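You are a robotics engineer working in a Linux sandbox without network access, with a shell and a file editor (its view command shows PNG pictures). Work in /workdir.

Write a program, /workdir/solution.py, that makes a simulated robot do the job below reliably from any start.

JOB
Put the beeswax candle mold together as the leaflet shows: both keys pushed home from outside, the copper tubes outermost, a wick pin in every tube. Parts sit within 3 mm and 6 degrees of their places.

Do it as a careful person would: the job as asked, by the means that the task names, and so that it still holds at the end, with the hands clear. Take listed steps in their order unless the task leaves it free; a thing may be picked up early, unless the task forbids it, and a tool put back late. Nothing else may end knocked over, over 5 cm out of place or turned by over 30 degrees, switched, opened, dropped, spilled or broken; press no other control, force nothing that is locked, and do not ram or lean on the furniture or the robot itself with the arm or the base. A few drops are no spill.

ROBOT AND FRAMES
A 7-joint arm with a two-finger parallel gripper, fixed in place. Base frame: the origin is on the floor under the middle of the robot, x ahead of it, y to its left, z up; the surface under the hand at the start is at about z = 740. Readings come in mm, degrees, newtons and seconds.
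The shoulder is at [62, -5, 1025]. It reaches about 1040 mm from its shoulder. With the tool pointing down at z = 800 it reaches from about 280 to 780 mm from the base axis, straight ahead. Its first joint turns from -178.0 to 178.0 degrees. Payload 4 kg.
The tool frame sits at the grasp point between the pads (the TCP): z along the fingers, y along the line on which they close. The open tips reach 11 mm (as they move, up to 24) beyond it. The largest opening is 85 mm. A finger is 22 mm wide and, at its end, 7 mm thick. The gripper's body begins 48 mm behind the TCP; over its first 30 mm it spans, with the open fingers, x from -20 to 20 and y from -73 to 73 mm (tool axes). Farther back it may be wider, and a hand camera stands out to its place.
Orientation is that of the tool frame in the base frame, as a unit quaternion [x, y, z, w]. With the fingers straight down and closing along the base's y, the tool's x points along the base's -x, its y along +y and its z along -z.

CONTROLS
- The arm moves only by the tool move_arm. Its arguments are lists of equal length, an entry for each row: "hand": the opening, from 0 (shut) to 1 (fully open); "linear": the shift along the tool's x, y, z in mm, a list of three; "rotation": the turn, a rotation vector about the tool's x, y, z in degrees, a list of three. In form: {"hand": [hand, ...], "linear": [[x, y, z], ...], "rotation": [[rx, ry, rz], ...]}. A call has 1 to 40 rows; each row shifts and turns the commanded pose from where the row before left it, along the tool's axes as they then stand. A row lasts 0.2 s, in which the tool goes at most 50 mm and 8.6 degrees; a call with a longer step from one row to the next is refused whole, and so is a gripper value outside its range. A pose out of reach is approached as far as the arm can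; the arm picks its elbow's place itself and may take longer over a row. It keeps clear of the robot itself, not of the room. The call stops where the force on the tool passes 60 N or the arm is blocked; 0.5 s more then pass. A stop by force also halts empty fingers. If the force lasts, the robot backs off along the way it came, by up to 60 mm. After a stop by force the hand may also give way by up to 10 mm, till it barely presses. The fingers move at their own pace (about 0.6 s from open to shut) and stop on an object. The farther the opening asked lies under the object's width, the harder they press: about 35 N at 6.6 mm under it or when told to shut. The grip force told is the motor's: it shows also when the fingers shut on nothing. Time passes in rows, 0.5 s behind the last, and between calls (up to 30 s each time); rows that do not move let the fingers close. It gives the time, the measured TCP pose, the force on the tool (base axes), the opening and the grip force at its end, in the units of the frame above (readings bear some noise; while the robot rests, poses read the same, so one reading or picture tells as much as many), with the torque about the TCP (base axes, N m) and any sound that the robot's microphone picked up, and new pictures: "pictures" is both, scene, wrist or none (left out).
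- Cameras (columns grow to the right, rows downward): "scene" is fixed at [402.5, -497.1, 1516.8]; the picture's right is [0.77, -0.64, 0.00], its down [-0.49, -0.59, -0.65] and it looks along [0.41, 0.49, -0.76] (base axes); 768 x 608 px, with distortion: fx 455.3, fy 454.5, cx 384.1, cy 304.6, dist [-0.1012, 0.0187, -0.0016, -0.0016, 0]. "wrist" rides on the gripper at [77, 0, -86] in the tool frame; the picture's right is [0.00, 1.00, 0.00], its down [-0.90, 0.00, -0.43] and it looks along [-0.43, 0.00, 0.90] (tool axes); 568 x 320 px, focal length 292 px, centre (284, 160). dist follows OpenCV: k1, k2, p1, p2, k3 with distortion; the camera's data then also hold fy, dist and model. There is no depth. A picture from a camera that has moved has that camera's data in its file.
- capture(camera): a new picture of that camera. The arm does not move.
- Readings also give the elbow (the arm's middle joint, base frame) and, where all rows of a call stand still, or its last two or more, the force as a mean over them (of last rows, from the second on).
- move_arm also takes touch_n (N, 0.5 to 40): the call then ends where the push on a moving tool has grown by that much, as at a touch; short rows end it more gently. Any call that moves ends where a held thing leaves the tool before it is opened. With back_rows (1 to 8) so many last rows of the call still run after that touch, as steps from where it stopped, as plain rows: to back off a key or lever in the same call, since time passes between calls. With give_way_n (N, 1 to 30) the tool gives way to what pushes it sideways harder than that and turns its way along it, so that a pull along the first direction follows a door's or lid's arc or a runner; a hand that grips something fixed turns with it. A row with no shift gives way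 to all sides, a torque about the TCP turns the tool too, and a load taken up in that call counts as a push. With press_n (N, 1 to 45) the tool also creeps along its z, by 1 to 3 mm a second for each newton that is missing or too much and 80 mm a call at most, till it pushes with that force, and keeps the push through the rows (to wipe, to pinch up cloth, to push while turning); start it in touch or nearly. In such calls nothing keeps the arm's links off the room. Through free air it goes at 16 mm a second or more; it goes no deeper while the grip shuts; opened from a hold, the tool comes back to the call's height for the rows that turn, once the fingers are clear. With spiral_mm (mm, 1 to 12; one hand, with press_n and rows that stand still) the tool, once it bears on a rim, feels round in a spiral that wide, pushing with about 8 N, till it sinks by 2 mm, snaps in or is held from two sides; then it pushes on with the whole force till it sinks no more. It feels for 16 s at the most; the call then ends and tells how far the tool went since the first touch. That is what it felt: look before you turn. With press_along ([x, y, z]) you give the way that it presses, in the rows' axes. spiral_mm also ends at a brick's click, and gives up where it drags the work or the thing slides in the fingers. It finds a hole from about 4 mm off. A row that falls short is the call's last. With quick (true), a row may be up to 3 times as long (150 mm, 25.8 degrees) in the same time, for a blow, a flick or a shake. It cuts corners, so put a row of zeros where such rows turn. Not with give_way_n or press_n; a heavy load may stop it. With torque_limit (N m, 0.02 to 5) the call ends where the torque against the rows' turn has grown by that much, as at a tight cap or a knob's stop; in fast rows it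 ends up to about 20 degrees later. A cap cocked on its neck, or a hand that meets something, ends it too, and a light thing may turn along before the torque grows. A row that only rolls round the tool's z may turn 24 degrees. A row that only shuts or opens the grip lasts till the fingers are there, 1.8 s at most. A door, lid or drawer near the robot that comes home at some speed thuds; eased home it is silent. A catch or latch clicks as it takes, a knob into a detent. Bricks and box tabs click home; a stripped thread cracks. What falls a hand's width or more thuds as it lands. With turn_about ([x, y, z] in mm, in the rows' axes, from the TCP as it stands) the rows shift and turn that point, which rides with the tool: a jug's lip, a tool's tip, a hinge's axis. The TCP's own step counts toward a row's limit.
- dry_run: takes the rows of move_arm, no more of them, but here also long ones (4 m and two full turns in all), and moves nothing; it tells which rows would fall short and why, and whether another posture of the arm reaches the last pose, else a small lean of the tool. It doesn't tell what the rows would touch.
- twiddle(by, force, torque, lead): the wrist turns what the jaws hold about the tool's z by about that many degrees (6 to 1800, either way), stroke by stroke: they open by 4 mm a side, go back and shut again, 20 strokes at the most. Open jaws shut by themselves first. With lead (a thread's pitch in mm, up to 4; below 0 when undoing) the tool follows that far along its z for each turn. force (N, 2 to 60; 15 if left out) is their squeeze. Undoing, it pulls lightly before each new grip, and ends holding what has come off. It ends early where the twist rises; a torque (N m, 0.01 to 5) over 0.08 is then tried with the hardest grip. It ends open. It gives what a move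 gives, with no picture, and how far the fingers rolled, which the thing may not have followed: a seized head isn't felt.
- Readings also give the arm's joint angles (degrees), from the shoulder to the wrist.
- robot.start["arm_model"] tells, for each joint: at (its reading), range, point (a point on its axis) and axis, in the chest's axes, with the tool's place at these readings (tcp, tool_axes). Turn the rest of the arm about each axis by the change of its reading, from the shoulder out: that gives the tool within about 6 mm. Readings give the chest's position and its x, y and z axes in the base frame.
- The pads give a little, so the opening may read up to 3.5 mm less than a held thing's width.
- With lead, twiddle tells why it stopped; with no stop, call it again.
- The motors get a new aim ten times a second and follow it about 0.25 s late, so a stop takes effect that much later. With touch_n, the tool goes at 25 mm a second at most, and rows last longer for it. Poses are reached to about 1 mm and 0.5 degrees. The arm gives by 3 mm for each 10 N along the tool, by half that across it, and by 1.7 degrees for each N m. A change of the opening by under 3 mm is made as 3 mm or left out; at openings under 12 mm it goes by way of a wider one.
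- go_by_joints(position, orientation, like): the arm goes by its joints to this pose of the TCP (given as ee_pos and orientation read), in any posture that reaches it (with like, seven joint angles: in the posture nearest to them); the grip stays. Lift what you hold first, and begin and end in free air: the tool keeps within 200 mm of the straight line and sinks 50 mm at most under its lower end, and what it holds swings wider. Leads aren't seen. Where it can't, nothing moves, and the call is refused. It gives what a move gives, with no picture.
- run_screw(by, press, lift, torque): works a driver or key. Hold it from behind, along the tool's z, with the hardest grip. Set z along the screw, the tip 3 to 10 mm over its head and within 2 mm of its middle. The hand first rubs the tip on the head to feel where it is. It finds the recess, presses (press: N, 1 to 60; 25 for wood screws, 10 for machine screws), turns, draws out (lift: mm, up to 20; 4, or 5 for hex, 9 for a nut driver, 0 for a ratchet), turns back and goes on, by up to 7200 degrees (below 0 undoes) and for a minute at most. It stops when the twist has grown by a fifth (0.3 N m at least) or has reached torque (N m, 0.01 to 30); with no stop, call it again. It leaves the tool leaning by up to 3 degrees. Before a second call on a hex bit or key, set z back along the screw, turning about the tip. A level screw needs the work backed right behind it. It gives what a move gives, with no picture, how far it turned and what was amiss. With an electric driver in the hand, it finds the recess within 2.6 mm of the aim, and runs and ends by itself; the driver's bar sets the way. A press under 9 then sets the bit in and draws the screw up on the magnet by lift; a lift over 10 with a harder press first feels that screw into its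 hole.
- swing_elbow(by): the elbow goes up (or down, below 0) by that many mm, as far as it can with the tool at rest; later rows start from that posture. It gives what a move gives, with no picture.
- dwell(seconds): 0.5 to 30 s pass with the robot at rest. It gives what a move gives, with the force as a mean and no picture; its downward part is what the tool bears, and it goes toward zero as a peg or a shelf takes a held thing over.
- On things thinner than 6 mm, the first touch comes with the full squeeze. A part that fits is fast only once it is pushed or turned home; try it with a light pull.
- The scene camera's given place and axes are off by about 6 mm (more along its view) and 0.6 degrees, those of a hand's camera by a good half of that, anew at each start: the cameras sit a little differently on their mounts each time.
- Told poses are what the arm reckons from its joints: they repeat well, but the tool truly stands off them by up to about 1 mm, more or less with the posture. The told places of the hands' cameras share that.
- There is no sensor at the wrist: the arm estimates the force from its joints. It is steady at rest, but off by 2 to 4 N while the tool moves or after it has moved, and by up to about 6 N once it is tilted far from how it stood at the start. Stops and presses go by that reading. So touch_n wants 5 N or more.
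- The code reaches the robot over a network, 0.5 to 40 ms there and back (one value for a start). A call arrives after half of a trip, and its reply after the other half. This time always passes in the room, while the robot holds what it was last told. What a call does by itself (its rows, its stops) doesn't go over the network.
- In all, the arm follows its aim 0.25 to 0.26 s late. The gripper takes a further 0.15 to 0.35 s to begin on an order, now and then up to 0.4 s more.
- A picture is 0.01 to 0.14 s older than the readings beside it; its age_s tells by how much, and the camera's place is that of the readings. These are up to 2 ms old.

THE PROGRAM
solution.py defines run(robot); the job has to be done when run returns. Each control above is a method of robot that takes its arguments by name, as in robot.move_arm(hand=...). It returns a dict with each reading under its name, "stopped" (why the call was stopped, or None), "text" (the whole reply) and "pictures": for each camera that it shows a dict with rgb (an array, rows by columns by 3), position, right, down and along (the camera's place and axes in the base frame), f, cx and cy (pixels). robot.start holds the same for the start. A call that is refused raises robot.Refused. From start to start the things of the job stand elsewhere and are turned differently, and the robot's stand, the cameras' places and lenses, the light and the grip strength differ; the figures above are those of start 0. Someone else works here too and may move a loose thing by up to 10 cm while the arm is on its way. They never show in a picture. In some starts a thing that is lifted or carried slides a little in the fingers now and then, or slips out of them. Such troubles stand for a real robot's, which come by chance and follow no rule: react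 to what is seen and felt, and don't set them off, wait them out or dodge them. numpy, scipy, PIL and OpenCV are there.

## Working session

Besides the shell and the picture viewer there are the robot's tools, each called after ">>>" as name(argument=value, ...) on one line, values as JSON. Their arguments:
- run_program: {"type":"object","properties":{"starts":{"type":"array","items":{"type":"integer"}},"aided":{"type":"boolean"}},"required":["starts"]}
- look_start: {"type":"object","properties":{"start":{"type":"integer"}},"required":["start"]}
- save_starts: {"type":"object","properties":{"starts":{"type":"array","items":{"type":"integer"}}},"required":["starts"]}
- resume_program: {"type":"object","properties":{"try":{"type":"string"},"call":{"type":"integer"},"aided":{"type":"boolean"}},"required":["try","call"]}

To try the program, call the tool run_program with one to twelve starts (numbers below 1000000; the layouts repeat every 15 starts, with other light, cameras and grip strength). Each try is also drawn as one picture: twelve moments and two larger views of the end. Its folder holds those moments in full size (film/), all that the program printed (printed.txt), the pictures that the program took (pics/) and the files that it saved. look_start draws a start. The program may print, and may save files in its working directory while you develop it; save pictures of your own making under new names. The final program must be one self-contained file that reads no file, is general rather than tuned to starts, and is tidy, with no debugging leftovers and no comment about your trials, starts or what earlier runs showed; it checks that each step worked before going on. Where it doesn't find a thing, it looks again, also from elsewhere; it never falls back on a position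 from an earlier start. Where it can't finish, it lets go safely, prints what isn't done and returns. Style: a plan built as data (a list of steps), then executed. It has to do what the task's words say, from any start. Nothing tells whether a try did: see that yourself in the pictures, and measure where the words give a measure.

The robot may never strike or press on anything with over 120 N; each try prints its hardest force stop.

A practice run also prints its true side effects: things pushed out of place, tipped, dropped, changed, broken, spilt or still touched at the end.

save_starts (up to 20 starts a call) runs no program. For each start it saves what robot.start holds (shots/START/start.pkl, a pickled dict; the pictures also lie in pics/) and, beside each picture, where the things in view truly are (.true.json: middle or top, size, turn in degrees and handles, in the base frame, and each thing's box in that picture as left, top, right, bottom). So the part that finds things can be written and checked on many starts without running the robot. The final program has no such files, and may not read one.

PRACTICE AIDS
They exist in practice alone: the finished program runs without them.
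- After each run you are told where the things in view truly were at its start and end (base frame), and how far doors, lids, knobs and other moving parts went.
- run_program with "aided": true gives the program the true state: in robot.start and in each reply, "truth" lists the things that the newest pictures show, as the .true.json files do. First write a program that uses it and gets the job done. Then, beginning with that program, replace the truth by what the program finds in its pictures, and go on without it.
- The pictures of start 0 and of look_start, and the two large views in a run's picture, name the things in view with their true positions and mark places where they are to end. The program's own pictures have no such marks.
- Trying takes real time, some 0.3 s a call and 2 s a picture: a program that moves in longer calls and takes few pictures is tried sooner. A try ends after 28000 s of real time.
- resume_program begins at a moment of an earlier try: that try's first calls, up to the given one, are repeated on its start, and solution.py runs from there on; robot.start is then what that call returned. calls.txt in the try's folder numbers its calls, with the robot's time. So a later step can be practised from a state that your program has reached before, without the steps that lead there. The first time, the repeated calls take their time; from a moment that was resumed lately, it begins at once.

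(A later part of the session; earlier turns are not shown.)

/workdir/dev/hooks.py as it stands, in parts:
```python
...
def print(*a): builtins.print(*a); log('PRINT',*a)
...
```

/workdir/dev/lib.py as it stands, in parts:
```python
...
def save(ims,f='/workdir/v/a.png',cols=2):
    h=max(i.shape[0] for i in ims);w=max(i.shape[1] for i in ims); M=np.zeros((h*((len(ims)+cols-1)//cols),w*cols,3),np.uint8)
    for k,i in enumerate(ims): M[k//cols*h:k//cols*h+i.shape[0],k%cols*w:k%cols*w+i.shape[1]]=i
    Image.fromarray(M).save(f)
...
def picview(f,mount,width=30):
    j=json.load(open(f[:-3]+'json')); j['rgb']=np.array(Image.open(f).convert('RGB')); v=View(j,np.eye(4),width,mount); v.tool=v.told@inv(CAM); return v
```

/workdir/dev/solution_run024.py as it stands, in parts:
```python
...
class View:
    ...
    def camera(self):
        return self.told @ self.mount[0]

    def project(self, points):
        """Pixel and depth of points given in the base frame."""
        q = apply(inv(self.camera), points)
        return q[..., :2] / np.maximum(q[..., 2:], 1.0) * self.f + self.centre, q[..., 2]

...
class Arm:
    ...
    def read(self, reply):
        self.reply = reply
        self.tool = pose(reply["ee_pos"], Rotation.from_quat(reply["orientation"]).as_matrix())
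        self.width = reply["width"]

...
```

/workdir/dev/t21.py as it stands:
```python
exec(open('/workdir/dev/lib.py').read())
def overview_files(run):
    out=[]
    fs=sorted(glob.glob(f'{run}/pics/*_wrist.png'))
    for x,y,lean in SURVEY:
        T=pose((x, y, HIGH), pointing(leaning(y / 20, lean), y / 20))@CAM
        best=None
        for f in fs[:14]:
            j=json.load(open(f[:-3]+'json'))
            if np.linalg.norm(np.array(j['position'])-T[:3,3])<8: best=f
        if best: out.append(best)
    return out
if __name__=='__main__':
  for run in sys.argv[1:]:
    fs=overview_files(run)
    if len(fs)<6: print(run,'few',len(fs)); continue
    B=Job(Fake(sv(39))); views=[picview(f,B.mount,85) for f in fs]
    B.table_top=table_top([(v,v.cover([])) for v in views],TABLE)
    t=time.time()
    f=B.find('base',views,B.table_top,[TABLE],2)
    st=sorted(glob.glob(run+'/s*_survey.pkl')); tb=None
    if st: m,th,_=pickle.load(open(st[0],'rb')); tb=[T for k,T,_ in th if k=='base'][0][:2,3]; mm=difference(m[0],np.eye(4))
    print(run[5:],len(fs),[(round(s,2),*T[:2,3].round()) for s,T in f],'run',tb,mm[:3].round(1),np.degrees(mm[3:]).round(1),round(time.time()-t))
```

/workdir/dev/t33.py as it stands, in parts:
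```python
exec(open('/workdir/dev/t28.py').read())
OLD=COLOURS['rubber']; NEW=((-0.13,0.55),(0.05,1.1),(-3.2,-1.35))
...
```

```bash
cd /workdir; ls runs/025_start1005 runs/025_start1005/film; ls runs/025_start1005/pics | wc -l; tail -150 runs/025_start1005/calls.txt | cut -c1-170
```

```text
runs/025_start1005:
calls.txt
film
film.png
pics
printed.txt
solution.py

runs/025_start1005/film:
00_0s.png
01_69s.png
02_138s.png
03_201s.png
04_290s.png
05_409s.png
06_510s.png
07_708s.png
08_969s.png
09_1202s.png
10_1434s.png
11_1642s.png
650
332 1047.9 s move_arm
333 1052.1 s move_arm
334 1055.0 s move_arm
335 1057.1 s move_arm
336 1063.1 s move_arm
337 1065.6 s move_arm
338 1067.0 s move_arm
339 1069.3 s move_arm
340 1073.6 s move_arm
341 1075.4 s move_arm
342 1079.8 s move_arm
343 1082.6 s move_arm
344 1085.8 s move_arm
345 1089.2 s move_arm
346 1093.7 s move_arm
347 1096.4 s move_arm
348 1099.6 s move_arm
349 1103.0 s move_arm
350 1107.4 s move_arm
351 1110.2 s move_arm
352 1113.3 s move_arm
353 1116.8 s move_arm
354 1121.4 s move_arm
355 1124.1 s move_arm
356 1127.3 s move_arm
357 1130.6 s move_arm
358 1135.1 s move_arm
359 1137.8 s move_arm
360 1141.0 s move_arm
361 1144.0 s move_arm
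362 1145.1 s move_arm
363 1146.4 s move_arm
364 1149.0 s move_arm
365 1152.1 s move_arm
366 1156.0 s move_arm
367 1163.1 s move_arm
368 1166.0 s move_arm
369 1167.9 s move_arm
370 1169.2 s move_arm
371 1174.2 s move_arm
372 1176.9 s move_arm
373 1179.3 s move_arm
374 1181.2 s swing_elbow
375 1185.2 s move_arm
376 1187.8 s move_arm
377 1188.9 s move_arm
378 1191.2 s move_arm
379 1197.2 s move_arm
380 1202.0 s move_arm
381 1203.1 s move_arm
382 1204.4 s move_arm
383 1206.5 s move_arm
384 1211.1 s move_arm
385 1212.8 s move_arm
386 1218.2 s go_by_joints
387 1219.3 s move_arm
388 1221.7 s move_arm
389 1224.0 s move_arm
390 1226.4 s move_arm
391 1228.1 s move_arm
392 1230.5 s move_arm
393 1232.8 s move_arm
394 1235.2 s move_arm
395 1254.0 s move_arm
396 1255.9 s move_arm
397 1257.9 s move_arm
398 1264.8 s move_arm
399 1274.2 s swing_elbow
400 1277.3 s move_arm
401 1279.4 s move_arm
402 1281.2 s swing_elbow
403 1283.5 s move_arm
404 1286.4 s move_arm
405 1291.6 s move_arm
406 1294.3 s move_arm
407 1296.7 s move_arm
408 1301.6 s move_arm
409 1318.5 s move_arm
410 1323.5 s go_by_joints
411 1324.7 s move_arm
412 1327.0 s move_arm
413 1329.4 s move_arm
414 1331.7 s move_arm
415 1333.5 s move_arm
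416 1335.8 s move_arm
417 1338.2 s move_arm
418 1340.5 s move_arm
419 1361.3 s move_arm
420 1364.2 s move_arm
421 1366.2 s move_arm
422 1373.1 s move_arm
423 1383.3 s swing_elbow
424 1386.5 s move_arm
425 1388.5 s move_arm
426 1390.4 s swing_elbow
427 1392.8 s move_arm
428 1395.6 s move_arm
429 1400.8 s move_arm
430 1403.5 s move_arm
431 1405.9 s move_arm
432 1411.8 s move_arm
433 1427.5 s move_arm
434 1433.6 s go_by_joints
435 1434.8 s move_arm
436 1437.1 s move_arm
437 1439.5 s move_arm
438 1441.8 s move_arm
439 1443.5 s move_arm
440 1445.9 s move_arm
441 1448.2 s move_arm
442 1450.6 s move_arm
443 1470.9 s move_arm
444 1473.4 s move_arm
445 1475.5 s move_arm
446 1482.2 s move_arm
447 1492.3 s swing_elbow
448 1495.2 s move_arm
449 1497.3 s move_arm
450 1499.5 s move_arm
451 1502.4 s move_arm
452 1507.6 s move_arm
453 1510.1 s move_arm
454 1513.0 s move_arm
455 1518.7 s move_arm
456 1535.0 s move_arm
457 1540.8 s go_by_joints
458 1542.0 s move_arm
459 1544.3 s move_arm
460 1546.7 s move_arm
461 1549.0 s move_arm
462 1550.8 s move_arm
463 1553.1 s move_arm
464 1555.5 s move_arm
465 1557.8 s move_arm
466 1577.3 s move_arm
467 1579.2 s move_arm
468 1581.3 s move_arm
469 1588.1 s move_arm
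470 1598.0 s swing_elbow
471 1601.2 s move_arm
472 1603.2 s move_arm
473 1605.0 s swing_elbow
474 1607.3 s move_arm
475 1610.2 s move_arm
476 1615.4 s move_arm
477 1618.1 s move_arm
478 1622.1 s move_arm
479 1623.8 s swing_elbow
480 1625.9 s move_arm
481 1641.6 s move_arm
```

View /workdir/runs/025_start1005/film.png

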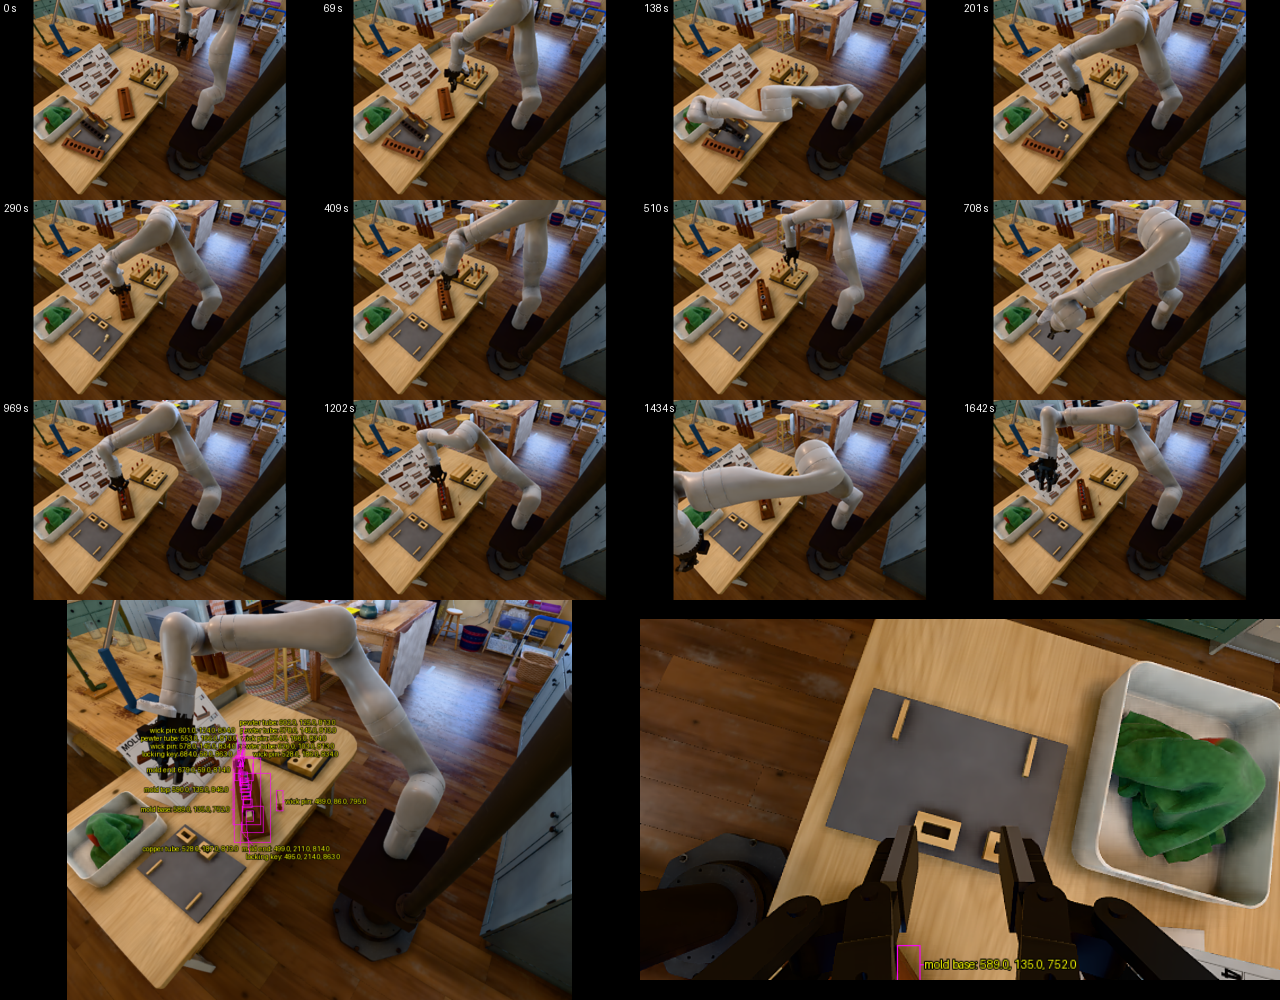

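```bash
cd /workdir; cat src/20_parts.py; cat dev/t28.py; cat dev/lib.py
```

```text
# ---------------------------------------------------------------- the things of the job

TABLE = 740.0
TALLEST = 145.0
FLOORS = [TABLE + height for height in (4, 24, 50, 114)]
END_X = 118.0
TUBE_X = (np.arange(6) - 2.5) * 32.0
RACK_HOLES = [(x, y) for x in (-105.0, -40.0) for y in (-70.0, 0.0, 70.0)]
SOCKETS = [(-5.0, -72.0), (95.0, -72.0)]
TRAY_HEIGHT = 8.0
RACK_HEIGHT = 43.6
KNOB, ROD_TIP = 45 * Z, -55.5 * Z

# Where parts can wait: on which carrier, at which poses on it, and from what height they are lowered there.
TUBE_HOMES = ("rack", [pose((x, y, 62)) for x, y in RACK_HOLES], 46)
HOMES = {"pewter": TUBE_HOMES, "copper": TUBE_HOMES,
         "pin": ("rack", [pose((x, y, 63.2)) for x in (40, 105) for y in (-70, 0, 70)], 60),
         "end": ("tray", [flat(x, y, 75.5, 90) for x, y in SOCKETS], 28),
         "strip": ("tray", [pose((x, y, 18)) for x, y in ((0, 15), (40, -8))], 20),
         "top": ("tray", [pose((0, -5, 15)), pose((0, 67, 23.5))], 24)}


def tube_shape(metal):
    return Shape([(metal, lathe((14.2, 54), (14.2, 40))), (metal, lathe((11.1, 40), (9.35, -38), (3.55, -54)))],
                 [(ring(10.1, 54), Z)], step=3.0)


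def pin_shape():
    fin = np.vstack([box(17, 2.4, (26, 30.5)), rectangle(6, 2.4, 19)])
    cross = [("brass", c @ turn(Z, a)) for a in (0, 90) for c in (box(26, 2.4, (30.5, 33)), fin)]
    return Shape([("red", lathe((5.6, 55.5), (7.4, 52.3), (7.4, 33))),
                  ("steel", np.vstack([ring(1.55, z, sides=12) for z in (ROD_TIP[2], 30.5)]))] + cross, step=2.5)


def end_shape():
    hole = np.array([(0, -5.7, 38.4), (0, 5.7, 38.4), (0, 5.7, 51.1), (0, -5.7, 51.1)])
    return Shape([("wood", box(14, 56, (-49.5, 25))),
                  ("wood", np.vstack([box(14, 36, (25, 62.5)), rectangle(9, 28, 67)])),
                  ("wood", np.vstack([box(14, 36, (-63, -49.5)), rectangle(9, 30, -67)]))],
                 [(hole + 7 * s * X, s * X) for s in (-1, 1)], step=3.0)


SHAPES = {
    "base": Shape([("wood", box(290, 90, 24))],
                  [(rectangle(197.8, 31.7, 12), Z)] + [(rectangle(15.2, 37.2, 12, s * END_X), Z) for s in (-1, 1)]),
    "strip": Shape([("rubber", box(196, 30, 20))], [(ring(9.7, 10, x), Z) for x in TUBE_X]),
    "end": end_shape(),
    "top": Shape([("wood", box(290, 56, 14))],
                 [(c, s * Z) for s in (-1, 1) for c in [ring(11.8, 7 * s, x) for x in TUBE_X]
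                  + [rectangle(15.4, 37.4, 7 * s, x) for x in (-END_X, END_X)]]),
    "key": Shape([("cream", box((2, 24), 18, (-10, 9.6))),
                  ("cream", np.vstack([box((-18, 2), 10.3, (-10, 1.1)), box((-24, -23), 6, (-8, -1))]))], step=2.0),
    "pewter": tube_shape("pewter"),
    "copper": tube_shape("copper"),
    "pin": pin_shape(),
    "tray": Shape([("slate", box(299.5, 209.5, (0, TRAY_HEIGHT)))]
                  + [("pine", box(60, 38, (8, 26)) + (x, y, 0)) for x, y in SOCKETS]
                  + [("pine", box(8, 60, (8, 16.5)) + (x, 67, 0)) for x in (-96, 96)], step=6.0),
    "rack": Shape([("slate", box(279.5, 209.5, (0, TRAY_HEIGHT))),
                   ("pine", box((-130, -15), 190, (8, RACK_HEIGHT))), ("pine", box((20, 125), 190, (8, 58)))],
                  [(ring(11.3, RACK_HEIGHT, x, y, 12), Z) for x, y in RACK_HOLES], step=6.0),
    "leaflet": Shape([("white", box((0, 3), 410, (0, 298)) @ turn(Y, 30).T + (-94, 0, 1.5)),
                      ("white", box(188, 410, (0, 2)))], step=10.0),
    "pan": Shape([("laundry", np.vstack([ring(radius, z, x, y, 12) for radius, z in ((32, 0), (35, 74))
                                         for x, y, _ in rectangle(160, 220, 0)]))], step=10.0),
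}

# The ways each thing can rest, as turns from upright; things that stay where they are only stand level.
UPRIGHT = np.eye(3)
STANCES = {"strip": [UPRIGHT, turn(X, 90)], "top": [UPRIGHT], "end": [UPRIGHT, turn(Y, 90)],
           "key": [UPRIGHT, turn(Y, 90), turn(X, 90), turn(X, -90), turn(Y, -16) @ turn(X, 180)],
           "pewter": [UPRIGHT, turn(Y, 25), turn(Y, 86.5), turn(Y, 180)], "pin": [UPRIGHT, turn(Y, 98) @ turn(Z, 45)]}
STANCES["copper"] = STANCES["pewter"]
TUBES = ("pewter", "copper")
ROUND = (*TUBES, "pin")
INVENTORY = {"base": 1, "leaflet": 1, "pan": 1, "rack": 1, "top": 1, "end": 2, "strip": 1, "tray": 1,
             "pin": 6, "pewter": 4, "copper": 2, "key": 2}
LARGE = list(INVENTORY)[:8]
SCENERY = ("leaflet", "pan")
CARRIERS = ("rack", "tray")
HALF_TURN = [np.eye(4), spin(Z, 180)]
SYMMETRY = {"base": HALF_TURN, "strip": HALF_TURN, "top": HALF_TURN, "end": HALF_TURN, "pan": HALF_TURN,
            "pin": [spin(Z, a) for a in range(0, 360, 90)]}

# Poses in which a thing looks much the same, and which a search therefore tries as well.
HOLE_SHIFTS = [pose((32 * holes, 0, 0)) for holes in (-3, -2, -1, 1, 2, 3)]
LOOKALIKES = {"strip": HOLE_SHIFTS, "top": HOLE_SHIFTS, "pewter": [spin(Y, 173)], "copper": [spin(Y, 173)],
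              "key": [spin(X, a) for a in (90, 180, 270)],
              "leaflet": [pose((0, y, 0)) for y in range(-90, 91, 12)]}

# Ranges of red over green, blue over green and brightness, as logarithms and relative to the table's.
COLOURS = {"table": ((-0.04, 0.07), (-0.25, 0.08), (-0.5, 0.3)), "pine": ((-0.03, 0.25), (-1.8, -0.07), (-1.3, 0.2)),
           "cream": ((-0.16, 0.1), (-0.6, 0.27), (-1.0, 0.5)), "wood": ((0.27, 0.95), (-1.6, 0.2), (-2.4, -0.2)),
           "copper": ((0.2, 0.95), (-2.2, 0.1), (-2.4, 0.2)), "red": ((0.8, 2.0), (-1.6, 0.6), (-1.5, 0.0)),
           "pewter": ((-0.55, -0.05), (0.1, 0.85), (-1.55, 0.4)), "slate": ((-0.55, 0.05), (0.2, 0.9), (-2.4, -0.45)),
           "rubber": ((-0.13, 0.55), (0.05, 1.1), (-3.2, -1.35)), "white": ((-0.4, -0.06), (0.17, 0.7), (-0.8, 0.5)),
           "laundry": ((-1.8, -0.05), (-0.4, 0.7), (-1.6, 0.5))}


def apart(kind, poses, T):
    """How far any corner of a thing at each of these poses is from where T puts it, symmetry allowed for."""
    corners = SHAPES[kind].corners
    girth = 0.5 if kind == "pin" else kind not in ROUND
    marks = box(*np.column_stack([corners.min(0), corners.max(0)])) * (girth, girth, 1)
    placed = marks @ poses[..., :3, :3].mT + poses[..., None, :3, 3]
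    return np.min([np.linalg.norm(placed - apply(T @ S, marks), axis=-1).max(-1)
                   for S in SYMMETRY.get(kind, [np.eye(4)])], axis=0)


@dataclass(eq=False)
class Thing:
    kind: str
    pose: np.ndarray
    place: np.ndarray = None  # its pose relative to the base, once it belongs to the mold
    astray: bool = False  # it has fallen, and lies only somewhere near its pose
    fumbles: tuple = ()  # tool poses from which a grasp has failed

    @property
    def shape(self):
        return SHAPES[self.kind]

    @property
    def body(self):
        return self.shape, self.pose


# ---------------------------------------------------------------- the hand

def tip_reach(width):
    """How far the finger tips stand beyond the TCP at this opening."""
    return np.sqrt(57.15 ** 2 - (width / 2 - 4.9) ** 2) - 32.6


@lru_cache(maxsize=None)
def finger_shape(width):
    """Both fingers in the tool frame at an opening in whole mm."""
    def link(half, *outline):
        return np.array([(x, y, z) for x in (-half, half) for y, z in outline], float)

    y, z = width / 2, tip_reach(width)
    elbow = 54 + 0.2 * width
    finger = [link(11, (y, z - 38), (y, z - 3), (y + 7, z - 3), (y + 7, z - 38)),
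              link(8, (y, z - 3), (y, z), (y + 7, z), (y + 7, z - 3)),
              link(8, (y + 7, z - 42), (y + 7, z - 6.5), (y + 13.5, z - 6.5), (y + 13.5, z - 42)),
              link(14, (y + 1, z - 38), (y + 15, z - 38), (y + 32, z - 46), (y + 32, z - 58), (y + 1, z - 54)),
              link(14, (y + 19, z - 52), (y + 32, z - 48), (elbow + 2, -64), (elbow, -88), (30, -92)),
              link(20, (y + 1, z - 42), (y + 14, z - 42), (22, -80), (5, -80))]
    return Shape([("hand", c * (1, s, 1)) for c in finger for s in (-1, 1)])


WRIST = Shape([("hand", c) for c in (
    box(40, 84, (-80, -52)), lathe((42, -76), (44, -140)), lathe((48, -140), (50, -360)),
    box((66, 106), 40, (-122, -86)), box((40, 100), 96, (-200, -122)), box((-76, -40), 44, (-140, -88)))], step=8.0)
exec(open('/workdir/dev/t21.py').read().split("if __name__")[0])
def rebuild(run,base):
    fs=sorted(glob.glob(f'{run}/pics/*_wrist.png'))
    ov=overview_files(run); i=fs.index(ov[-1])
    B=Job(Fake(sv(39))); views=[picview(f,B.mount,85) for f in ov]
    B.table_top=table_top([(v,v.cover([])) for v in views],TABLE)
    B.things[:]=[Thing('base',np.eye(4))]; B.seek_mold(views,B.table_top,B.mount)
    B.fit_mold(views+[picview(f,B.mount,85) for f in fs[i+1:i+5]],WIDE,B.mount)
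    b=B.one('base'); b.pose=flat(base[0],base[1],752,base[2])
    for s in PLAN:
        if s.kind: t=Thing(s.kind,b.pose@s.local,s.local); B.things.append(t); B.done[s]=t
    return B
def pics(run,B,ns,w=35): return [picview(f'{run}/pics/{n:03d}_wrist.png',B.mount,w) for n in ns]
import glob,pickle,sys,time,os
from PIL import Image
for _f in sorted(glob.glob('/workdir/src/*.py')): exec(compile(open(_f).read(),_f,'exec'))
np.set_printoptions(precision=2,suppress=True,linewidth=170)
def sv(s): return pickle.load(open(sorted(glob.glob(f'/workdir/runs/*_start{s}/survey.pkl'))[-1],'rb'))
def mkview(r,mount,cam='wrist'):
    return View(r['pictures'][cam],pose(r['ee_pos'],Rotation.from_quat(r['orientation']).as_matrix()),r['width'],mount)
def save(ims,f='/workdir/v/a.png',cols=2):
    h=max(i.shape[0] for i in ims);w=max(i.shape[1] for i in ims); M=np.zeros((h*((len(ims)+cols-1)//cols),w*cols,3),np.uint8)
    for k,i in enumerate(ims): M[k//cols*h:k//cols*h+i.shape[0],k%cols*w:k%cols*w+i.shape[1]]=i
    Image.fromarray(M).save(f)
def overlay(v,bodies,scale=2,crop=None,fingers=False,free=False):
    im=cv2.resize(v.rgb,None,fx=scale,fy=scale,interpolation=cv2.INTER_CUBIC)
    for k,(sh,T) in enumerate(bodies):
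        cov=np.full(v.rgb.shape[:2],FAR) if free else v.cover([b for j,b in enumerate(bodies) if j!=k])
        for u in (v.edges(sh,T,cov)[1]+.5)*scale-.5:
            if np.abs(u).max()<5000: cv2.circle(im,(int(round(u[0])),int(round(u[1]))),1 if scale>1.6 else 0,(0,255,255),-1)
    if fingers:
        m=cv2.resize((v.render([(finger_shape(round(v.width)),v.tool)])<FAR).astype(np.uint8),None,fx=scale,fy=scale)
        im[cv2.morphologyEx(m,cv2.MORPH_GRADIENT,np.ones((2,2)))>0]=(255,0,255)
    if crop is not None: im=im[int(crop[1]*scale):int(crop[3]*scale),int(crop[0]*scale):int(crop[2]*scale)]
    return im
GOOD=[15,16,19,20,21,22,23,24,25,26,27,28,29]
KIND={'mold base':'base','sealing strip':'strip','mold end':'end','mold top':'top','locking key':'key','pewter tube':'pewter','copper tube':'copper','wick pin':'pin'}
def truths(replies):
    out=[]
    for r in replies:
        for t in r.get('truth') or []:
            if t['name'] in KIND and not any(o['name']==t['name'] and np.linalg.norm(np.subtract(o['centre'],t['centre']))<8 for o in out): out.append(t)
    return out
def true_bodies(tr):
    """rough poses from truth lists: [(kind,T,exact)]"""
    out=[]
    for t in tr:
        k=KIND[t['name']]; T=flat(*t['centre'],t['yaw']); out.append((k,T,t['tilt']))
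    e=[T for k,T,_ in out if k=='end']
    if len(e)==2:
        yaw=heading(e[0][:3,0])+90; c=(e[0][:3,3]+e[1][:3,3])/2-turn(Z,yaw)@[45,-72,0]; out.append(('tray',flat(c[0],c[1],740,yaw),0))
    p=np.array([T[:3,3] for k,T,_ in out if k=='pin'])
    if len(p)>=4:
        p=p[np.argsort(p[:,0])]; near=p[:3]; near=near[np.argsort(near[:,1])]; yaw=heading(near[2]-near[0])-90
        c=near.mean(0)-turn(Z,yaw)@[40,0,0]; out.append(('rack',flat(c[0],c[1],740,yaw),0))
    return out
class Fake:
    def __init__(s,d): s.start=d[0]
def state(f):
    B=Job(Fake(sv(39))); m,th,area=pickle.load(open(f,'rb')); B.mount[0]=m[0]; B.things[:]=[Thing(*t) for t in th]; B.table_top=Solid(area); return B
import json
CAM=pose((77,0,-86),Rotation.from_matrix(np.column_stack([(0,1,0),(-.903,0,-.43),(-.43,0,.903)])).as_matrix())
def picview(f,mount,width=30):
    j=json.load(open(f[:-3]+'json')); j['rgb']=np.array(Image.open(f).convert('RGB')); v=View(j,np.eye(4),width,mount); v.tool=v.told@inv(CAM); return v
```

```bash
cd /workdir; cat src/55_grasp.py; sed -n 120,248p src/35_find.py
```

```text
# ---------------------------------------------------------------- grasps

@dataclass(eq=False)
class Pinch:
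    """Where the pads can close on a part: about a point, along an axis, with the tips so far beyond it."""
    centre: tuple
    axis: np.ndarray
    width: float
    depths: tuple
    cost: float = 0.0


TUBE_PINCHES = [Pinch((0, 0, 47), Y, 28.4, (5, 8, 2, -1)), Pinch((0, 0, 24), Y, 21.5, (5, 2), 1.0),
                Pinch((0, 0, 0), Y, 20.4, (5, 2), 1.0), Pinch((0, 0, -26), Y, 19.2, (4, 1), 1.2)]
PINCHES = {
    "strip": [Pinch((x, 0, 4), Y, 30, (4, 7, 2), abs(x) / 50) for x in (0, -16, 16, -32, 32, -64, 64)]
    + [Pinch((x, y, 0), Z, 20, (4,), 1 + abs(x) / 50) for x in (0, -32, 32) for y in (-9, 9)],
    "end": [Pinch((0, 0, 48), X, 14, (14, 6)), Pinch((0, 0, 48), Y, 36, (14, 6, 2, -1), 0.3),
            Pinch((0, 0, 0), Y, 56, (4,), 1.0)],
    "top": [Pinch((x, 0, 0), Y, 56, (8, 5, 2, -1), abs(x) / 25) for x in (0, -20, 20, -40, 40, -80, 80, -120, 120)]
    + [Pinch((x, 0, 0), turn(X, a) @ Y, 57.7, (5, 3), 3 + abs(x) / 25) for x in (0, -40, 40, -80, 80) for a in (-14, 14)],
    "key": [Pinch((16.5, 0, 0), Y, 18, (7, 4, 1)), Pinch((20, 0, 0), Y, 18, (7, 4, 1), 0.5),
            Pinch((14, 0, 0), Z, 19.6, (6, 3), 0.5), Pinch((0, 0, -4.5), X, 48, (4, 0), 1.0)],
    "pewter": TUBE_PINCHES, "copper": TUBE_PINCHES,
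    "pin": [Pinch((0, 0, 48), turn(Z, a) @ Y, 14.8, (12, 8, 5, 2), abs(a) / 200) for a in (0, -22, 22, -34, 34, 45)]
    + [Pinch((0, 0, 42), turn(Z, 45) @ Y, 14.8, (0, -2), 1.2)]
    + [Pinch((0, 0, z), turn(Z, a) @ Y, 3.1, (6,), 6 - z / 30) for z in (2, -20, -40) for a in (45, 20, 70)],
}
MARGINS = (10.0, 6.0, 3.5)
APPROACH = 45.0
STEEPEST = 80.0
CAMERA_TO_PADS = (-77, 0, 100)  # a part that points this way in the tool's axes does not show its pitch
CLEAR, GRAZING = 1.2, -1.0  # the room that the hand keeps, as a rule and as a last resort


@lru_cache(maxsize=None)
def holds(kind, grain):
    """All ways in which the hand fits round a part: the cost, the pinch, and the tool's pose in the part's frame."""
    found, part = [], SHAPES[kind]
    for pinch in PINCHES[kind]:
        first = -Z if pinch.axis @ Z == 0 else X
        axes = (pinch.axis, -pinch.axis)
        for y, pitch, (rank, depth) in itertools.product(axes, range(0, 360, grain), enumerate(pinch.depths)):
            z = turn(y, pitch) @ first
            tool = pose(pinch.centre - z * (tip_reach(pinch.width) - depth), np.column_stack([np.cross(y, z), y, z]))
            hand = finger_shape(round(pinch.width + 5)), WRIST
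            if all(clearance(shape, tool, [(part, np.eye(4))], -FAR) > 1.8
                   and clearance(part, np.eye(4), [(shape, tool)], -FAR) > 1.8 for shape in hand):
                end_on = (kind in ROUND) * max(0, 25 - angle(tool[:3, :3] @ CAMERA_TO_PADS, -Z))
                found.append((pinch.cost + 0.25 * rank + end_on / 2, pinch, tool))
    return found


def equivalents(kind, T, grain):
    """The turns of a part at T about its own origin that change nothing."""
    if kind not in TUBES:
        return SYMMETRY.get(kind, [np.eye(4)])
    level = heading(T[2, :2]) if T[2, 2] < 0.99 else 0.0
    return [spin(Z, level + a) for a in range(0, 360, grain)]


def backward(tool):
    """The way in which the hand comes and goes: as nearly upward as the pads allow."""
    return unit(Z - tool[2, 1] * tool[:3, 1])


@dataclass(eq=False)
class Place:
    """Where a part is to go: its pose on a carrier (or on the table), the start of its last straight way there
    in its own axes, and by how much it may be let go early on that way."""
    carrier: Thing
    local: np.ndarray
    entry: np.ndarray
    early: float = 0.0

    @property
    def pose(self):
        return self.carrier.pose @ self.local if self.carrier else self.local

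    @property
    def way(self):
        return self.pose[:3, :3] @ self.entry


@dataclass(eq=False)
class Dock:
    """The hand at one end of a move: the part's equivalent turn there, the opening, and how early it lets go."""
    cost: float
    twist: np.ndarray
    opening: float
    early: float


@dataclass(eq=False)
class Grasp:
    cost: float
    pinch: Pinch
    hold: np.ndarray
    take: Dock
    place: Place


def resting(T):
    """The place from which a part that lies at T is lifted."""
    return Place(None, T, 60 * T[2, :3])


class Berth:
    """Judges the ways in which the hand can be at a place with a part, among the other things: in steps of
    `grain` degrees, and keeping `least` mm clear."""

    def __init__(self, planner, thing, place, grain=15, least=CLEAR):
        self.planner, self.kind, self.place, self.grain, self.least = planner, thing.kind, place, grain, least
        self.bodies, self.fumbles = planner.bodies(thing), thing.fumbles
        self.twists = np.array(equivalents(thing.kind, place.pose, grain))
        self.options, self.docks = {}, {}

    def ranked(self, tool):
        """The part's equivalent turns that put the tool in reach and not too aslant, cheapest first."""
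        key, kinematics = tool.tobytes(), self.planner.kinematics
        if key not in self.options:
            poses = self.place.pose @ self.twists @ tool
            cost = (np.degrees(np.arccos(np.clip(-poses[:, 2, 2], -1, 1))) / 30) ** 2 + (poses[:, 2, 1] / 0.3) ** 2
            room = kinematics.room(poses)
            cost += np.maximum(0, 30 - room) / 40 + np.abs(kinematics.posture(poses)[3]) / 400
            for T in self.fumbles:
                cost += 2 * (np.linalg.norm((poses - T)[:, :3, 3], axis=1) < 8) * (angle(poses[:, :3, 2], T[:3, 2]) < 20)
            good = (room > 0) & (-poses[:, 2, 2] > np.cos(np.radians(STEEPEST)))
            self.options[key] = [(cost[i], self.twists[i]) for i in np.argsort(cost) if good[i]]
        return self.options[key]

    def dock(self, tool, width):
        """The cheapest of those turns that leaves room for the hand, both holding and open, or None."""
        key, gap, way = tool.tobytes(), self.planner.gap, self.place.way
        if key in self.docks:
            return self.docks[key]
        best, shorts = None, sorted({0, self.place.early / 2, self.place.early})
        for (cost, twist), short in itertools.product(self.ranked(tool), shorts):
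            cost += 0.06 * short
            if best and cost >= best.cost:
                continue
            T = shifted(self.place.pose @ twist @ tool, unit(way) * short)
            holding = [shifted(T, way * share) for share in (0.3, 0.6, 1)]
            leaving = [shifted(T, backward(T) * by) for by in (0, 10, 25, APPROACH)]
            shut = gap([T], width, self.bodies)[0]
            if shut < self.least or self.planner.kinematics.room(np.array([holding[-1], leaving[-1]])).min() < 0:
                continue
            shut = min(shut, gap(holding, width, self.bodies).min())
            for rank, margin in enumerate(MARGINS):
                opening = min(width + 2 * margin, FULL_WIDTH)
                spare = min(shut, gap(leaving, opening, self.bodies).min())
                total = cost + 0.25 * rank + 0.12 * max(0, 4 - spare)
                if spare >= self.least and (not best or total < best.cost):
                    best = Dock(total, twist, opening, short)
                if spare >= min(shut, 4):
                    break
        self.docks[key] = best
        return best


def best_grasp(source, goal=None):
    """The best way to take a part from one berth and to set it down in another, or None."""
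    ends, best = [source, goal] if goal else [source], None
    options = [(cost + sum(end.ranked(tool)[0][0] for end in ends), cost, pinch, tool)
               for cost, pinch, tool in holds(source.kind, source.grain) if all(end.ranked(tool) for end in ends)]
    for bound, cost, pinch, tool in sorted(options, key=lambda option: option[0]):
        if best and bound >= best.cost:
            break
        if all(end.dock(tool, pinch.width) for end in ends):
            docks = [end.dock(tool, pinch.width) for end in ends]
            cost += sum(dock.cost for dock in docks)
            if not best or cost < best.cost:
                best = Grasp(cost, pinch, inv(tool), docks[0], goal and goal.place)
    return best


def pusher(planner, thing, way, distance):
    """A tool pose with the shut fingers just behind a part, from which they can push it that far, or None."""
    middle, others = thing.pose[:3, 3], planner.bodies(thing)
    behind = middle + way * (((apply(thing.pose, thing.shape.corners) - middle) @ way).min() - 20)
    floor = max(TABLE, thing.shape.lowest(thing.pose))
    leans = [(0, 0), *itertools.product((8, 16, 25, 35, 45), range(0, 360, 20))]
    for (lean, toward), height, yaw in itertools.product(leans, (3, 6, 9), range(0, 360, 90)):
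        z = leaning(heading(way) + toward, lean)
        tool = pose(behind - tip_reach(0) * z, pointing(z, heading(way) + yaw))
        tool = shifted(tool, (floor + height - finger_shape(0).lowest(tool)) * Z)
        path = np.array([shifted(tool, by * way) for by in np.linspace(0, distance + 10, 7)]
                        + [shifted(tool, rise * Z) for rise in (APPROACH / 2, APPROACH)])
        if (planner.kinematics.room(path).min() > 0 and planner.gap([tool], 0, planner.bodies())[0] > 1
                and planner.gap(path, 0, others).min() > 2):
            return tool
    return None


def best_push(planner, thing, table_top):
    """A push that brings a part to a roomier place where it can be grasped: the tool's pose and the shift, or None.
    Short pushes along the part's own axes are preferred, for it goes straightest that way."""
    T = thing.pose @ equivalents(thing.kind, thing.pose, 15)[0]
    along = heading(T[:3, 2] if T[2, 2] ** 2 < 0.5 else T[:3, 0])
    inside = max(table_top.distance(T[:3, 3]) + 10, -60)
    slants, distances = np.array(list(itertools.product(range(0, 360, 30), (20, 30, 45, 70, 100, 140)))).T
    ways = np.array([turn(Z, along + slant) @ X for slant in slants])
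    merit = planner.roominess(thing, table_top, T[:3, 3] + ways * distances[:, None])
    merit -= distances / 3 + 15 * (slants % 90 > 0)
    for way, distance in ((ways[i], distances[i]) for i in np.argsort(-merit)):
        path = [shifted(T, by * way + 2 * Z) for by in range(10, distance + 1, 5)]
        unhindered = clearance(thing.shape, path, planner.bodies(thing), -FAR).min() > -2
        if unhindered and table_top.distance(path[-1][:3, 3]) < inside:
            tool, there = pusher(planner, thing, way, distance), resting(shifted(T, distance * way))
            if tool is not None and best_grasp(Berth(planner, thing, there, least=CLEAR + 1)):
                return tool, distance * way
    return None


def grid(low, high, cell):
    axes = [np.arange(a, b, cell) for a, b in zip(low[:2], high[:2])]
    return np.stack(np.meshgrid(*axes, [0.0], indexing="ij"), -1)[:, :, 0]


def guesses(kind, looks, area, floor):
    """Resting poses within an area (a Solid) at which the pictures show the thing's colours."""
    shape = SHAPES[kind]
    cell = float(np.clip(shape.radius / 18, 3.5, 8))
    border = int(shape.radius / cell) + 4
    ground = grid(area.corners.min(0) - border * cell, area.corners.max(0) + border * cell, cell)
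    centres = ground[border:-border, border:-border]
    outside = area.distance(centres + floor * Z) > 0
    layer = lru_cache(maxsize=None)(lambda material, z: colour_map(material, ground + z * Z, looks))

    def correlate(points, materials):
        total = np.zeros(outside.shape, np.float32)
        for (x, y, z), material in zip(points, materials):
            i, j = round(x / cell) + border, round(y / cell) + border
            total += layer(material, 10 * round(z / 10))[i:i + total.shape[0], j:j + total.shape[1]]
        return total / len(points)

    found = []
    points, normals, materials = shape.skin
    shown = sorted(set(materials) & set(COLOURS))
    for stance in STANCES.get(kind, [UPRIGHT]):
        height = floor - (shape.corners @ stance[2]).min()
        own = np.concatenate([np.flatnonzero((normals @ stance[2] > -0.1) & (materials == m))[:60 // len(shown)]
                              for m in shown])
        body = points[own] @ stance.T + height * Z
        halo = body + unit(body * (1, 1, 0) / (np.ptp(body, axis=0) + 1) ** 2) * np.ptp(body, axis=0)[:2].min()
        halo = np.clip(halo, body.min(0) - (9, 9, 0), body.max(0) + (9, 9, 0))
        is_round = kind in ROUND and abs(stance[2, 2]) > 0.99
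        yaws = np.arange(0, 1 if is_round else 360, np.degrees(1.6 * cell / np.linalg.norm(body[:, :2], axis=1).max()))
        scores = np.array([correlate(body @ R.T, materials[own]) - 0.4 * correlate(halo[::2] @ R.T, materials[own[::2]])
                           for R in (turn(Z, yaw) for yaw in yaws)]) - outside
        peaks = np.argwhere((scores > 0.2) & (scores >= maximum_filter(scores, 3, mode="wrap")))
        found += [pose(centres[i, j] + height * Z, turn(Z, yaws[k]) @ stance)
                  for k, i, j in peaks[np.argsort(-scores[tuple(peaks.T)])[:400]]]
    return found


def best_apart(kind, scores, poses, count):
    """The best poses, without those that nearly repeat a better one."""
    poses, kept = np.array(poses).reshape(-1, 4, 4)[np.argsort(-np.array(scores))], []
    while len(poses) and len(kept) < count:
        kept.append(poses[0])
        poses = poses[apart(kind, poses, poses[0]) > 8]
    return kept


def buried(shape, poses, bodies):
    """For each pose, the share of the shape that would be inside other bodies."""
    points = shape.skin[0][:40] @ poses[..., :3, :3].mT + poses[..., None, :3, 3]
    inside = np.zeros(points.shape[:-1], bool)
    for other, T in bodies:
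        near = np.linalg.norm(points - T[:3, 3], axis=-1) < other.radius
        inside[near] |= other.distance(apply(inv(T), points[near])) < -1
    return inside.mean(-1)


def clash(kind, T, others):
    """Whether a thing at T would take the room of one of its kind at any of the other poses."""
    shape = SHAPES[kind]
    return any(apart(kind, T, U) < 20 or buried(shape, T, [(shape, U)]) > 0.05 for U in others)


def stirred(kind, poses, copies, random):
    """The poses, and copies of them that are shifted and turned a little at random."""
    corners, free = SHAPES[kind].corners, kind in STANCES
    lever = np.array([np.linalg.norm(np.cross(corners, axis), axis=1).max() for axis in (X, Y, Z)])
    poses = np.repeat(np.reshape(poses, (-1, 4, 4)), copies, axis=0)
    steps = random.normal(size=(len(poses), 6)) * random.uniform(0.2, 1.3, (len(poses), 1))
    steps[::copies] = 0
    shifts = steps[:, :3] * (3 + 0.05 * free * np.ptp(corners, axis=0))
    poses[:, :3, 3] += np.einsum("nij,nj->ni", poses[:, :3, :3], shifts) * (1, 1, 0.7 * free)
    turns = steps[:, 3:] * np.minimum(5 / lever, 0.17) * (free, free, 1)
    poses[:, :3, :3] = poses[:, :3, :3] @ Rotation.from_rotvec(turns).as_matrix()
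    return poses


def search(kind, looks, bodies, area, floors, count, hints=()):
    """Up to `count` things of a kind among known bodies, as pairs of quality and pose, best first."""
    shape, random = SHAPES[kind], np.random.default_rng(0)
    belief = stiffness((8, 8, 3), 10) if kind in STANCES else LEVEL
    queue = np.array([T for floor in floors for T in guesses(kind, looks, area, floor)]).reshape(-1, 4, 4)
    queue = queue[buried(shape, queue, bodies) < 0.5]
    queue = best_apart(kind, likeness(shape, queue, looks), queue, 300)
    taken = [T for other, T in bodies if other.radius == shape.radius]
    tried, found = [], []

    def consider(poses):
        for T in poses:
            near = [look for look in looks if look[0].may_show(T[:3, 3], shape.radius)]
            T = fit_part(kind, T, near, belief, (6, 5, 4, 3, 2, 1.5))
            on_table = kind not in STANCES or (np.linalg.norm(T[:2, 3]) < RANGE and shape.lowest(T) > TABLE - 6)
            if on_table and buried(shape, T, bodies) < 0.5:
                tried.append((quality(shape, T, near), T))
        found.clear()
        for score, T in sorted(tried, key=lambda pair: -pair[0]):
            if score > 0.25 and len(found) < count and not clash(kind, T, taken + [U for _, U in found]):
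                found.append((score, T))

    consider(hints)
    for _ in range(2 + count):
        batch, queue = queue[:12], queue[12:]
        for _ in range(3):
            batch = stirred(kind, batch, 20, random)
            batch = batch[likeness(shape, batch, looks).reshape(-1, 20).argmax(1) + np.arange(0, len(batch), 20)]
        consider([*batch, *stirred(kind, [T for score, T in found if score < 0.78], 4, random)])
        sure = [T for score, T in found if score > SURE.get(kind, 0.66)]
        if len(sure) == count:
            break
        queue = [T for T in queue if not clash(kind, T, sure)]
    consider([T @ other for _, T in found for other in LOOKALIKES.get(kind, [])])
    return found


def table_top(looks, height):
    """The table's outline, a little widened, as a tall Solid."""
    ground = grid((200, -800), (1050, 900), 10) + height * Z
    wood = np.uint8(colour_map("table", ground, looks) > 0.6)
    small, large = (ground[cv2.morphologyEx(wood, cv2.MORPH_OPEN, np.ones((n, n))) > 0] for n in (3, 7))
    if not len(large):
        raise Trouble("the table is not to be seen")
    points = small[np.abs(small[:, 1] - np.clip(small[:, 1], large[:, 1].min(), large[:, 1].max())) < 60]
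    return Solid((points[:, None] + box(30, 30, 600)).reshape(-1, 3))
```

```bash
cd /workdir; cat > dev/t35.py <<'E'
exec(open('/workdir/dev/t28.py').read())
run='runs/025_start1005'
fs=sorted(glob.glob(f'{run}/pics/*_wrist.png'))
c=np.array([489,86,795.]); ims=[]
for f in fs[-130:]:
    v=picview(f,[np.eye(4)],35); u=v.project(c[None])[0][0]; d=np.linalg.norm(v.camera[:3,3]-c)
    if 40<u[0]<528 and 40<u[1]<260 and d<380:
        print(f[-13:],u,d)
        im=cv2.getRectSubPix(v.rgb,(130,130),(float(u[0]),float(u[1]))); im=cv2.resize(im,None,fx=2,fy=2,interpolation=cv2.INTER_CUBIC)
        cv2.putText(im,f[-13:-10],(3,15),0,.5,(0,255,255)); ims.append(im)
save(ims[:20],cols=5)
E
python dev/t35.py; cat src/50_plan.py
```

```text
356_wrist.png [352.8  208.13] 287.2927078782196
359_wrist.png [341.51 173.27] 341.44298206289153
360_wrist.png [360.12 164.5 ] 326.6709965699434
363_wrist.png [373.56 191.02] 281.93045241690373
364_wrist.png [363.87 168.4 ] 281.7038693379982
365_wrist.png [464.75 107.43] 232.40804633230746
374_wrist.png [374.65 162.34] 330.41072924467807
377_wrist.png [393.73 187.44] 286.41120788125596
378_wrist.png [398.6  165.27] 278.7489730922789
387_wrist.png [375.28 187.34] 346.18360735309227
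388_wrist.png [375.35 187.85] 345.3253248749648
391_wrist.png [373.04 187.53] 344.516327624686
392_wrist.png [225.16 234.69] 246.8622692920082
393_wrist.png [374.57 181.35] 344.1987071445795
395_wrist.png [375.73 180.54] 343.23870702471777
396_wrist.png [226.59 228.51] 247.31787238289104
397_wrist.png [374.35 171.02] 342.5124523283789
399_wrist.png [373.81 173.67] 343.9983866241236
400_wrist.png [225.27 219.33] 246.7698725533569
401_wrist.png [375.77 161.23] 341.61819330943143
403_wrist.png [375.84 160.08] 340.0497316570034
404_wrist.png [227.47 212.96] 246.60166260591186
405_wrist.png [375.61 147.53] 339.1374500110539
407_wrist.png [374.65 151.84] 341.5882023723887
409_wrist.png [226.88 201.34] 246.7331149237978
410_wrist.png [371.55 145.97] 350.5394271690418
413_wrist.png [368.05 201.26] 359.914892717709
414_wrist.png [385.07 189.7 ] 324.3182079378214
415_wrist.png [278.27 231.45] 378.35969658514114
416_wrist.png [460.64 157.7 ] 293.65789619896134
417_wrist.png [352.55 152.44] 339.1311840571433
428_wrist.png [372.02 138.99] 339.51431486757673
432_wrist.png [386.83 171.87] 302.19098265831826
433_wrist.png [394.31 195.74] 295.3359781672392
445_wrist.png [254.98 238.45] 300.7637943636168
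446_wrist.png [268.73 238.97] 304.98985229020326
447_wrist.png [269.19 243.74] 291.2623044611164
470_wrist.png [297.2  244.49] 279.14827601115496
472_wrist.png [257.32 236.93] 305.6644238376458
473_wrist.png [261.86 242.99] 290.8666017266335
496_wrist.png [286.52 242.28] 300.9795508003824
497_wrist.png [238.06 231.87] 304.44904335537
498_wrist.png [242.24 238.39] 291.2105423915831
520_wrist.png [256.23 238.82] 300.5787417632858
521_wrist.png [267.99 240.17] 305.540717417499
522_wrist.png [269.44 243.6 ] 290.892660615561


# ---------------------------------------------------------------- planning

FREE = 25.0
BRINK, INLAND = 65.0, 100.0  # distances from the table's outline


def clearance(shape, poses, bodies, table):
    """For each pose, the shape's distance from the bodies and the table, up to FREE."""
    poses = np.float32(poses).reshape(-1, 4, 4)
    points = poses[:, :3, :3] @ shape.cloud.T + poses[:, :3, 3:]
    lows, highs = points.min(2), points.max(2)
    gaps = np.minimum(lows[:, 2] - table, FREE)
    for other, T in bodies:
        corners = apply(T, other.corners)
        low, high = corners.min(0) - FREE, corners.max(0) + FREE
        for k in np.flatnonzero(((lows < high) & (highs > low)).all(1)):
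            near = points[k].T[((points[k].T > low) & (points[k].T < high)).all(1)]
            gaps[k] = other.distance(apply(inv(T), near)).min(initial=gaps[k])
    return gaps


class Planner:
    """Finds poses and ways for the hand among the things on the table."""

    def __init__(self, kinematics, things, table):
        self.kinematics, self.things, self.table = kinematics, things, table

    def bodies(self, *without):
        return [thing.body for thing in self.things if thing not in without]

    def gap(self, poses, width, bodies, load=None):
        """For each tool pose, the room round the hand and its load (a shape and its pose in the hand)."""
        gaps = [clearance(finger_shape(round(width)), poses, bodies, self.table),
                clearance(WRIST, poses, bodies, self.table) - 5]
        if load:
            gaps.append(clearance(load[0], np.array(poses) @ load[1], bodies, self.table))
        return np.min(gaps, axis=0)

    def within_reach(self, T):
        """The pose, or else the nearest one in reach that lies level with it toward or away from the robot."""
        outward = unit((T[:3, 3] - self.kinematics.shoulder) * (1, 1, 0))
        tries = (shifted(T, outward * sign * by) for by in range(0, 200, 10) for sign in (-1, 1))
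        return next((U for U in tries if self.kinematics.room(U) > 0), T)

    def route(self, A, B, width, bodies, load=None):
        """The waypoints of the lowest clear way from A to B."""
        def raised(T, height):
            return self.within_reach(shifted(T, (height - T[2, 3]) * Z)) if height > T[2, 3] + 1 else T

        middle, yaw = (A[:3, 3] + B[:3, 3]) / 2, (self.kinematics.yaw(A) + self.kinematics.yaw(B)) / 2
        hub = pose(np.r_[500 * unit(middle[:2]), 1060], pointing(-Z, yaw))
        heights = np.arange(min(A[2, 3], B[2, 3]), max(A[2, 3], B[2, 3], 1100) + 30, 30)
        ways = [[raised(A, h), raised(B, h), B] for h in heights]
        ways += [[raised(A, h), hub, raised(B, h), B] for h in heights[::2]]
        gaps = self.gap([A, B], width, bodies, load)
        if gaps[1] < -4:
            raise Trouble("no room for the hand where it is to go")
        needed, leeway = min(15, gaps.min() - 1.5), min(12, *self.kinematics.room(np.array([A, B]))) - 6
        best = (-np.inf, None)
        for way_points in ways:
            poses = [T for a, b in zip([A] + way_points, way_points) for T in self.kinematics.line(a, b, 16)]
            far = np.array([min(np.linalg.norm((T - end)[:3, 3]) for end in (A, B)) for T in poses])
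            spare = min((self.kinematics.room(np.array(poses)).min() - leeway) / 4,
                        (self.gap(poses, width, bodies, load) - np.minimum(needed + far / 4, 18)).min())
            if spare >= 0:
                return way_points
            best = max(best, (spare, way_points), key=lambda pair: pair[0])
        if best[0] < -10:
            raise Trouble("no clear way for the hand")
        return best[1]

    def way_inland(self, start, width, bodies, load, table_top):
        """Level waypoints from `start` on that take a load from the table's edge to well over the table, if any do."""
        def inside(T):
            return -table_top.distance((T @ load[1])[:3, 3])

        ways, tried = {(0, 0, 0): [start]}, set()
        needed = np.clip(self.gap([start], width, bodies, load)[0] - 0.5, 2, 4)
        fringe = {(0, 0, 0): 0} if inside(start) < BRINK else {}
        while fringe and len(tried) < 3000:
            here = max(fringe, key=fringe.get)
            del fringe[here]
            if inside(ways[here][-1]) > INLAND:
                return ways[here]
            for cell in set(itertools.product(*[(i - 1, i, i + 1) for i in here])) - tried:
                tried.add(cell)
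                T = pose(start[:3, 3] + (10 * cell[0], 10 * cell[1], 0), turn(Z, 3 * cell[2]) @ start[:3, :3])
                if (inside(T) > inside(start) - 3 and self.kinematics.room(T) > 0
                        and self.gap([T], width, bodies, load)[0] > needed):
                    ways[cell], fringe[cell] = ways[here] + [T], inside(T) - len(ways[here]) - abs(cell[2])
        return [start]

    def roominess(self, thing, table_top, points):
        """How good these points are for a part to lie at: well in reach, and far from the other things and the edge."""
        taken = KDTree(np.vstack([apply(T, shape.cloud)[:, :2] for shape, T in self.bodies(thing)]))
        room = np.minimum(taken.query(points[:, :2])[0], -table_top.distance(points) - 25)
        off = np.abs(np.linalg.norm(points[:, :2], axis=1) - 530)
        return np.minimum(room, thing.shape.radius + 50) - off / 6 - np.maximum(0, off - 200) / 2

    def free_spots(self, thing, table_top):
        """The roomiest points on the table, best first."""
        points = grid((300, -500), (760, 700), 20).reshape(-1, 3) + self.table * Z
        merit = self.roominess(thing, table_top, points)
        spots = []
        for point in points[np.argsort(-merit)]:
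            if len(spots) < 3 and all(np.linalg.norm(point - spot) > 90 for spot in spots):
                spots.append(point)
        return spots

    def viewpoint(self, points, distance, like, view, bodies, screens, load=None, seen_from=(), side=None):
        """A tool pose near `like` and clear of the bodies, whose camera shows the points well past the screens, and
        from elsewhere than those eyes did. `view` is any picture taken with the hand as it is now; `side` is a wished
        direction toward the camera."""
        centre, camera = points.mean(0), inv(view.tool) @ view.camera
        cover = view.cover([], load)
        sight = camera[:3, :3] @ unit([0, -0.14, 1])
        directions = [Z] + [turn(Z, a) @ turn(Y, lean) @ Z for lean in (18, 36) for a in range(0, 360, 45)]
        options = []
        for direction in directions:
            eye = centre + distance * direction
            open_to = np.ones(len(points), bool)
            for shape, T in screens:
                if np.linalg.norm(np.cross(T[:3, 3] - centre, direction)) < shape.radius + np.ptp(points, axis=0).max():
                    for solid in shape.solids:
                        open_to &= ~solid.hides(apply(inv(T), points), apply(inv(T), eye))
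            cost = sum(max(0, 40 - angle(direction, other - centre)) / 40 for other in seen_from)
            cost += 0 if side is None else angle(direction, side) / 25
            for yaw in heading(like[:3, 0]) + np.arange(0, 360, 30):
                R = pointing(-Z, yaw)
                R = align(R @ sight, -direction) @ R
                T = pose(eye - R @ camera[:3, 3], R)
                room = self.kinematics.room(T)
                if angle(R[:, 2], -Z) < 52 and room > 10:
                    shown = (view.seen(apply(view.tool @ inv(T), points), cover)[0] & open_to).mean()
                    turning = abs(self.kinematics.yaw(T) - self.kinematics.yaw(like)) + angle(R[:, 2], like[:3, 2])
                    options.append((cost - 3 * shown + turning / 250 + max(0, 28 - room) / 25, T))
        for _, T in sorted(options, key=lambda option: option[0]):
            if self.gap([T], view.width, bodies, load)[0] > 17:
                return T
        if distance > 450:
            raise Trouble("no place to look from")
        return self.viewpoint(points, distance + 50, like, view, bodies, screens, load, seen_from, side)
```

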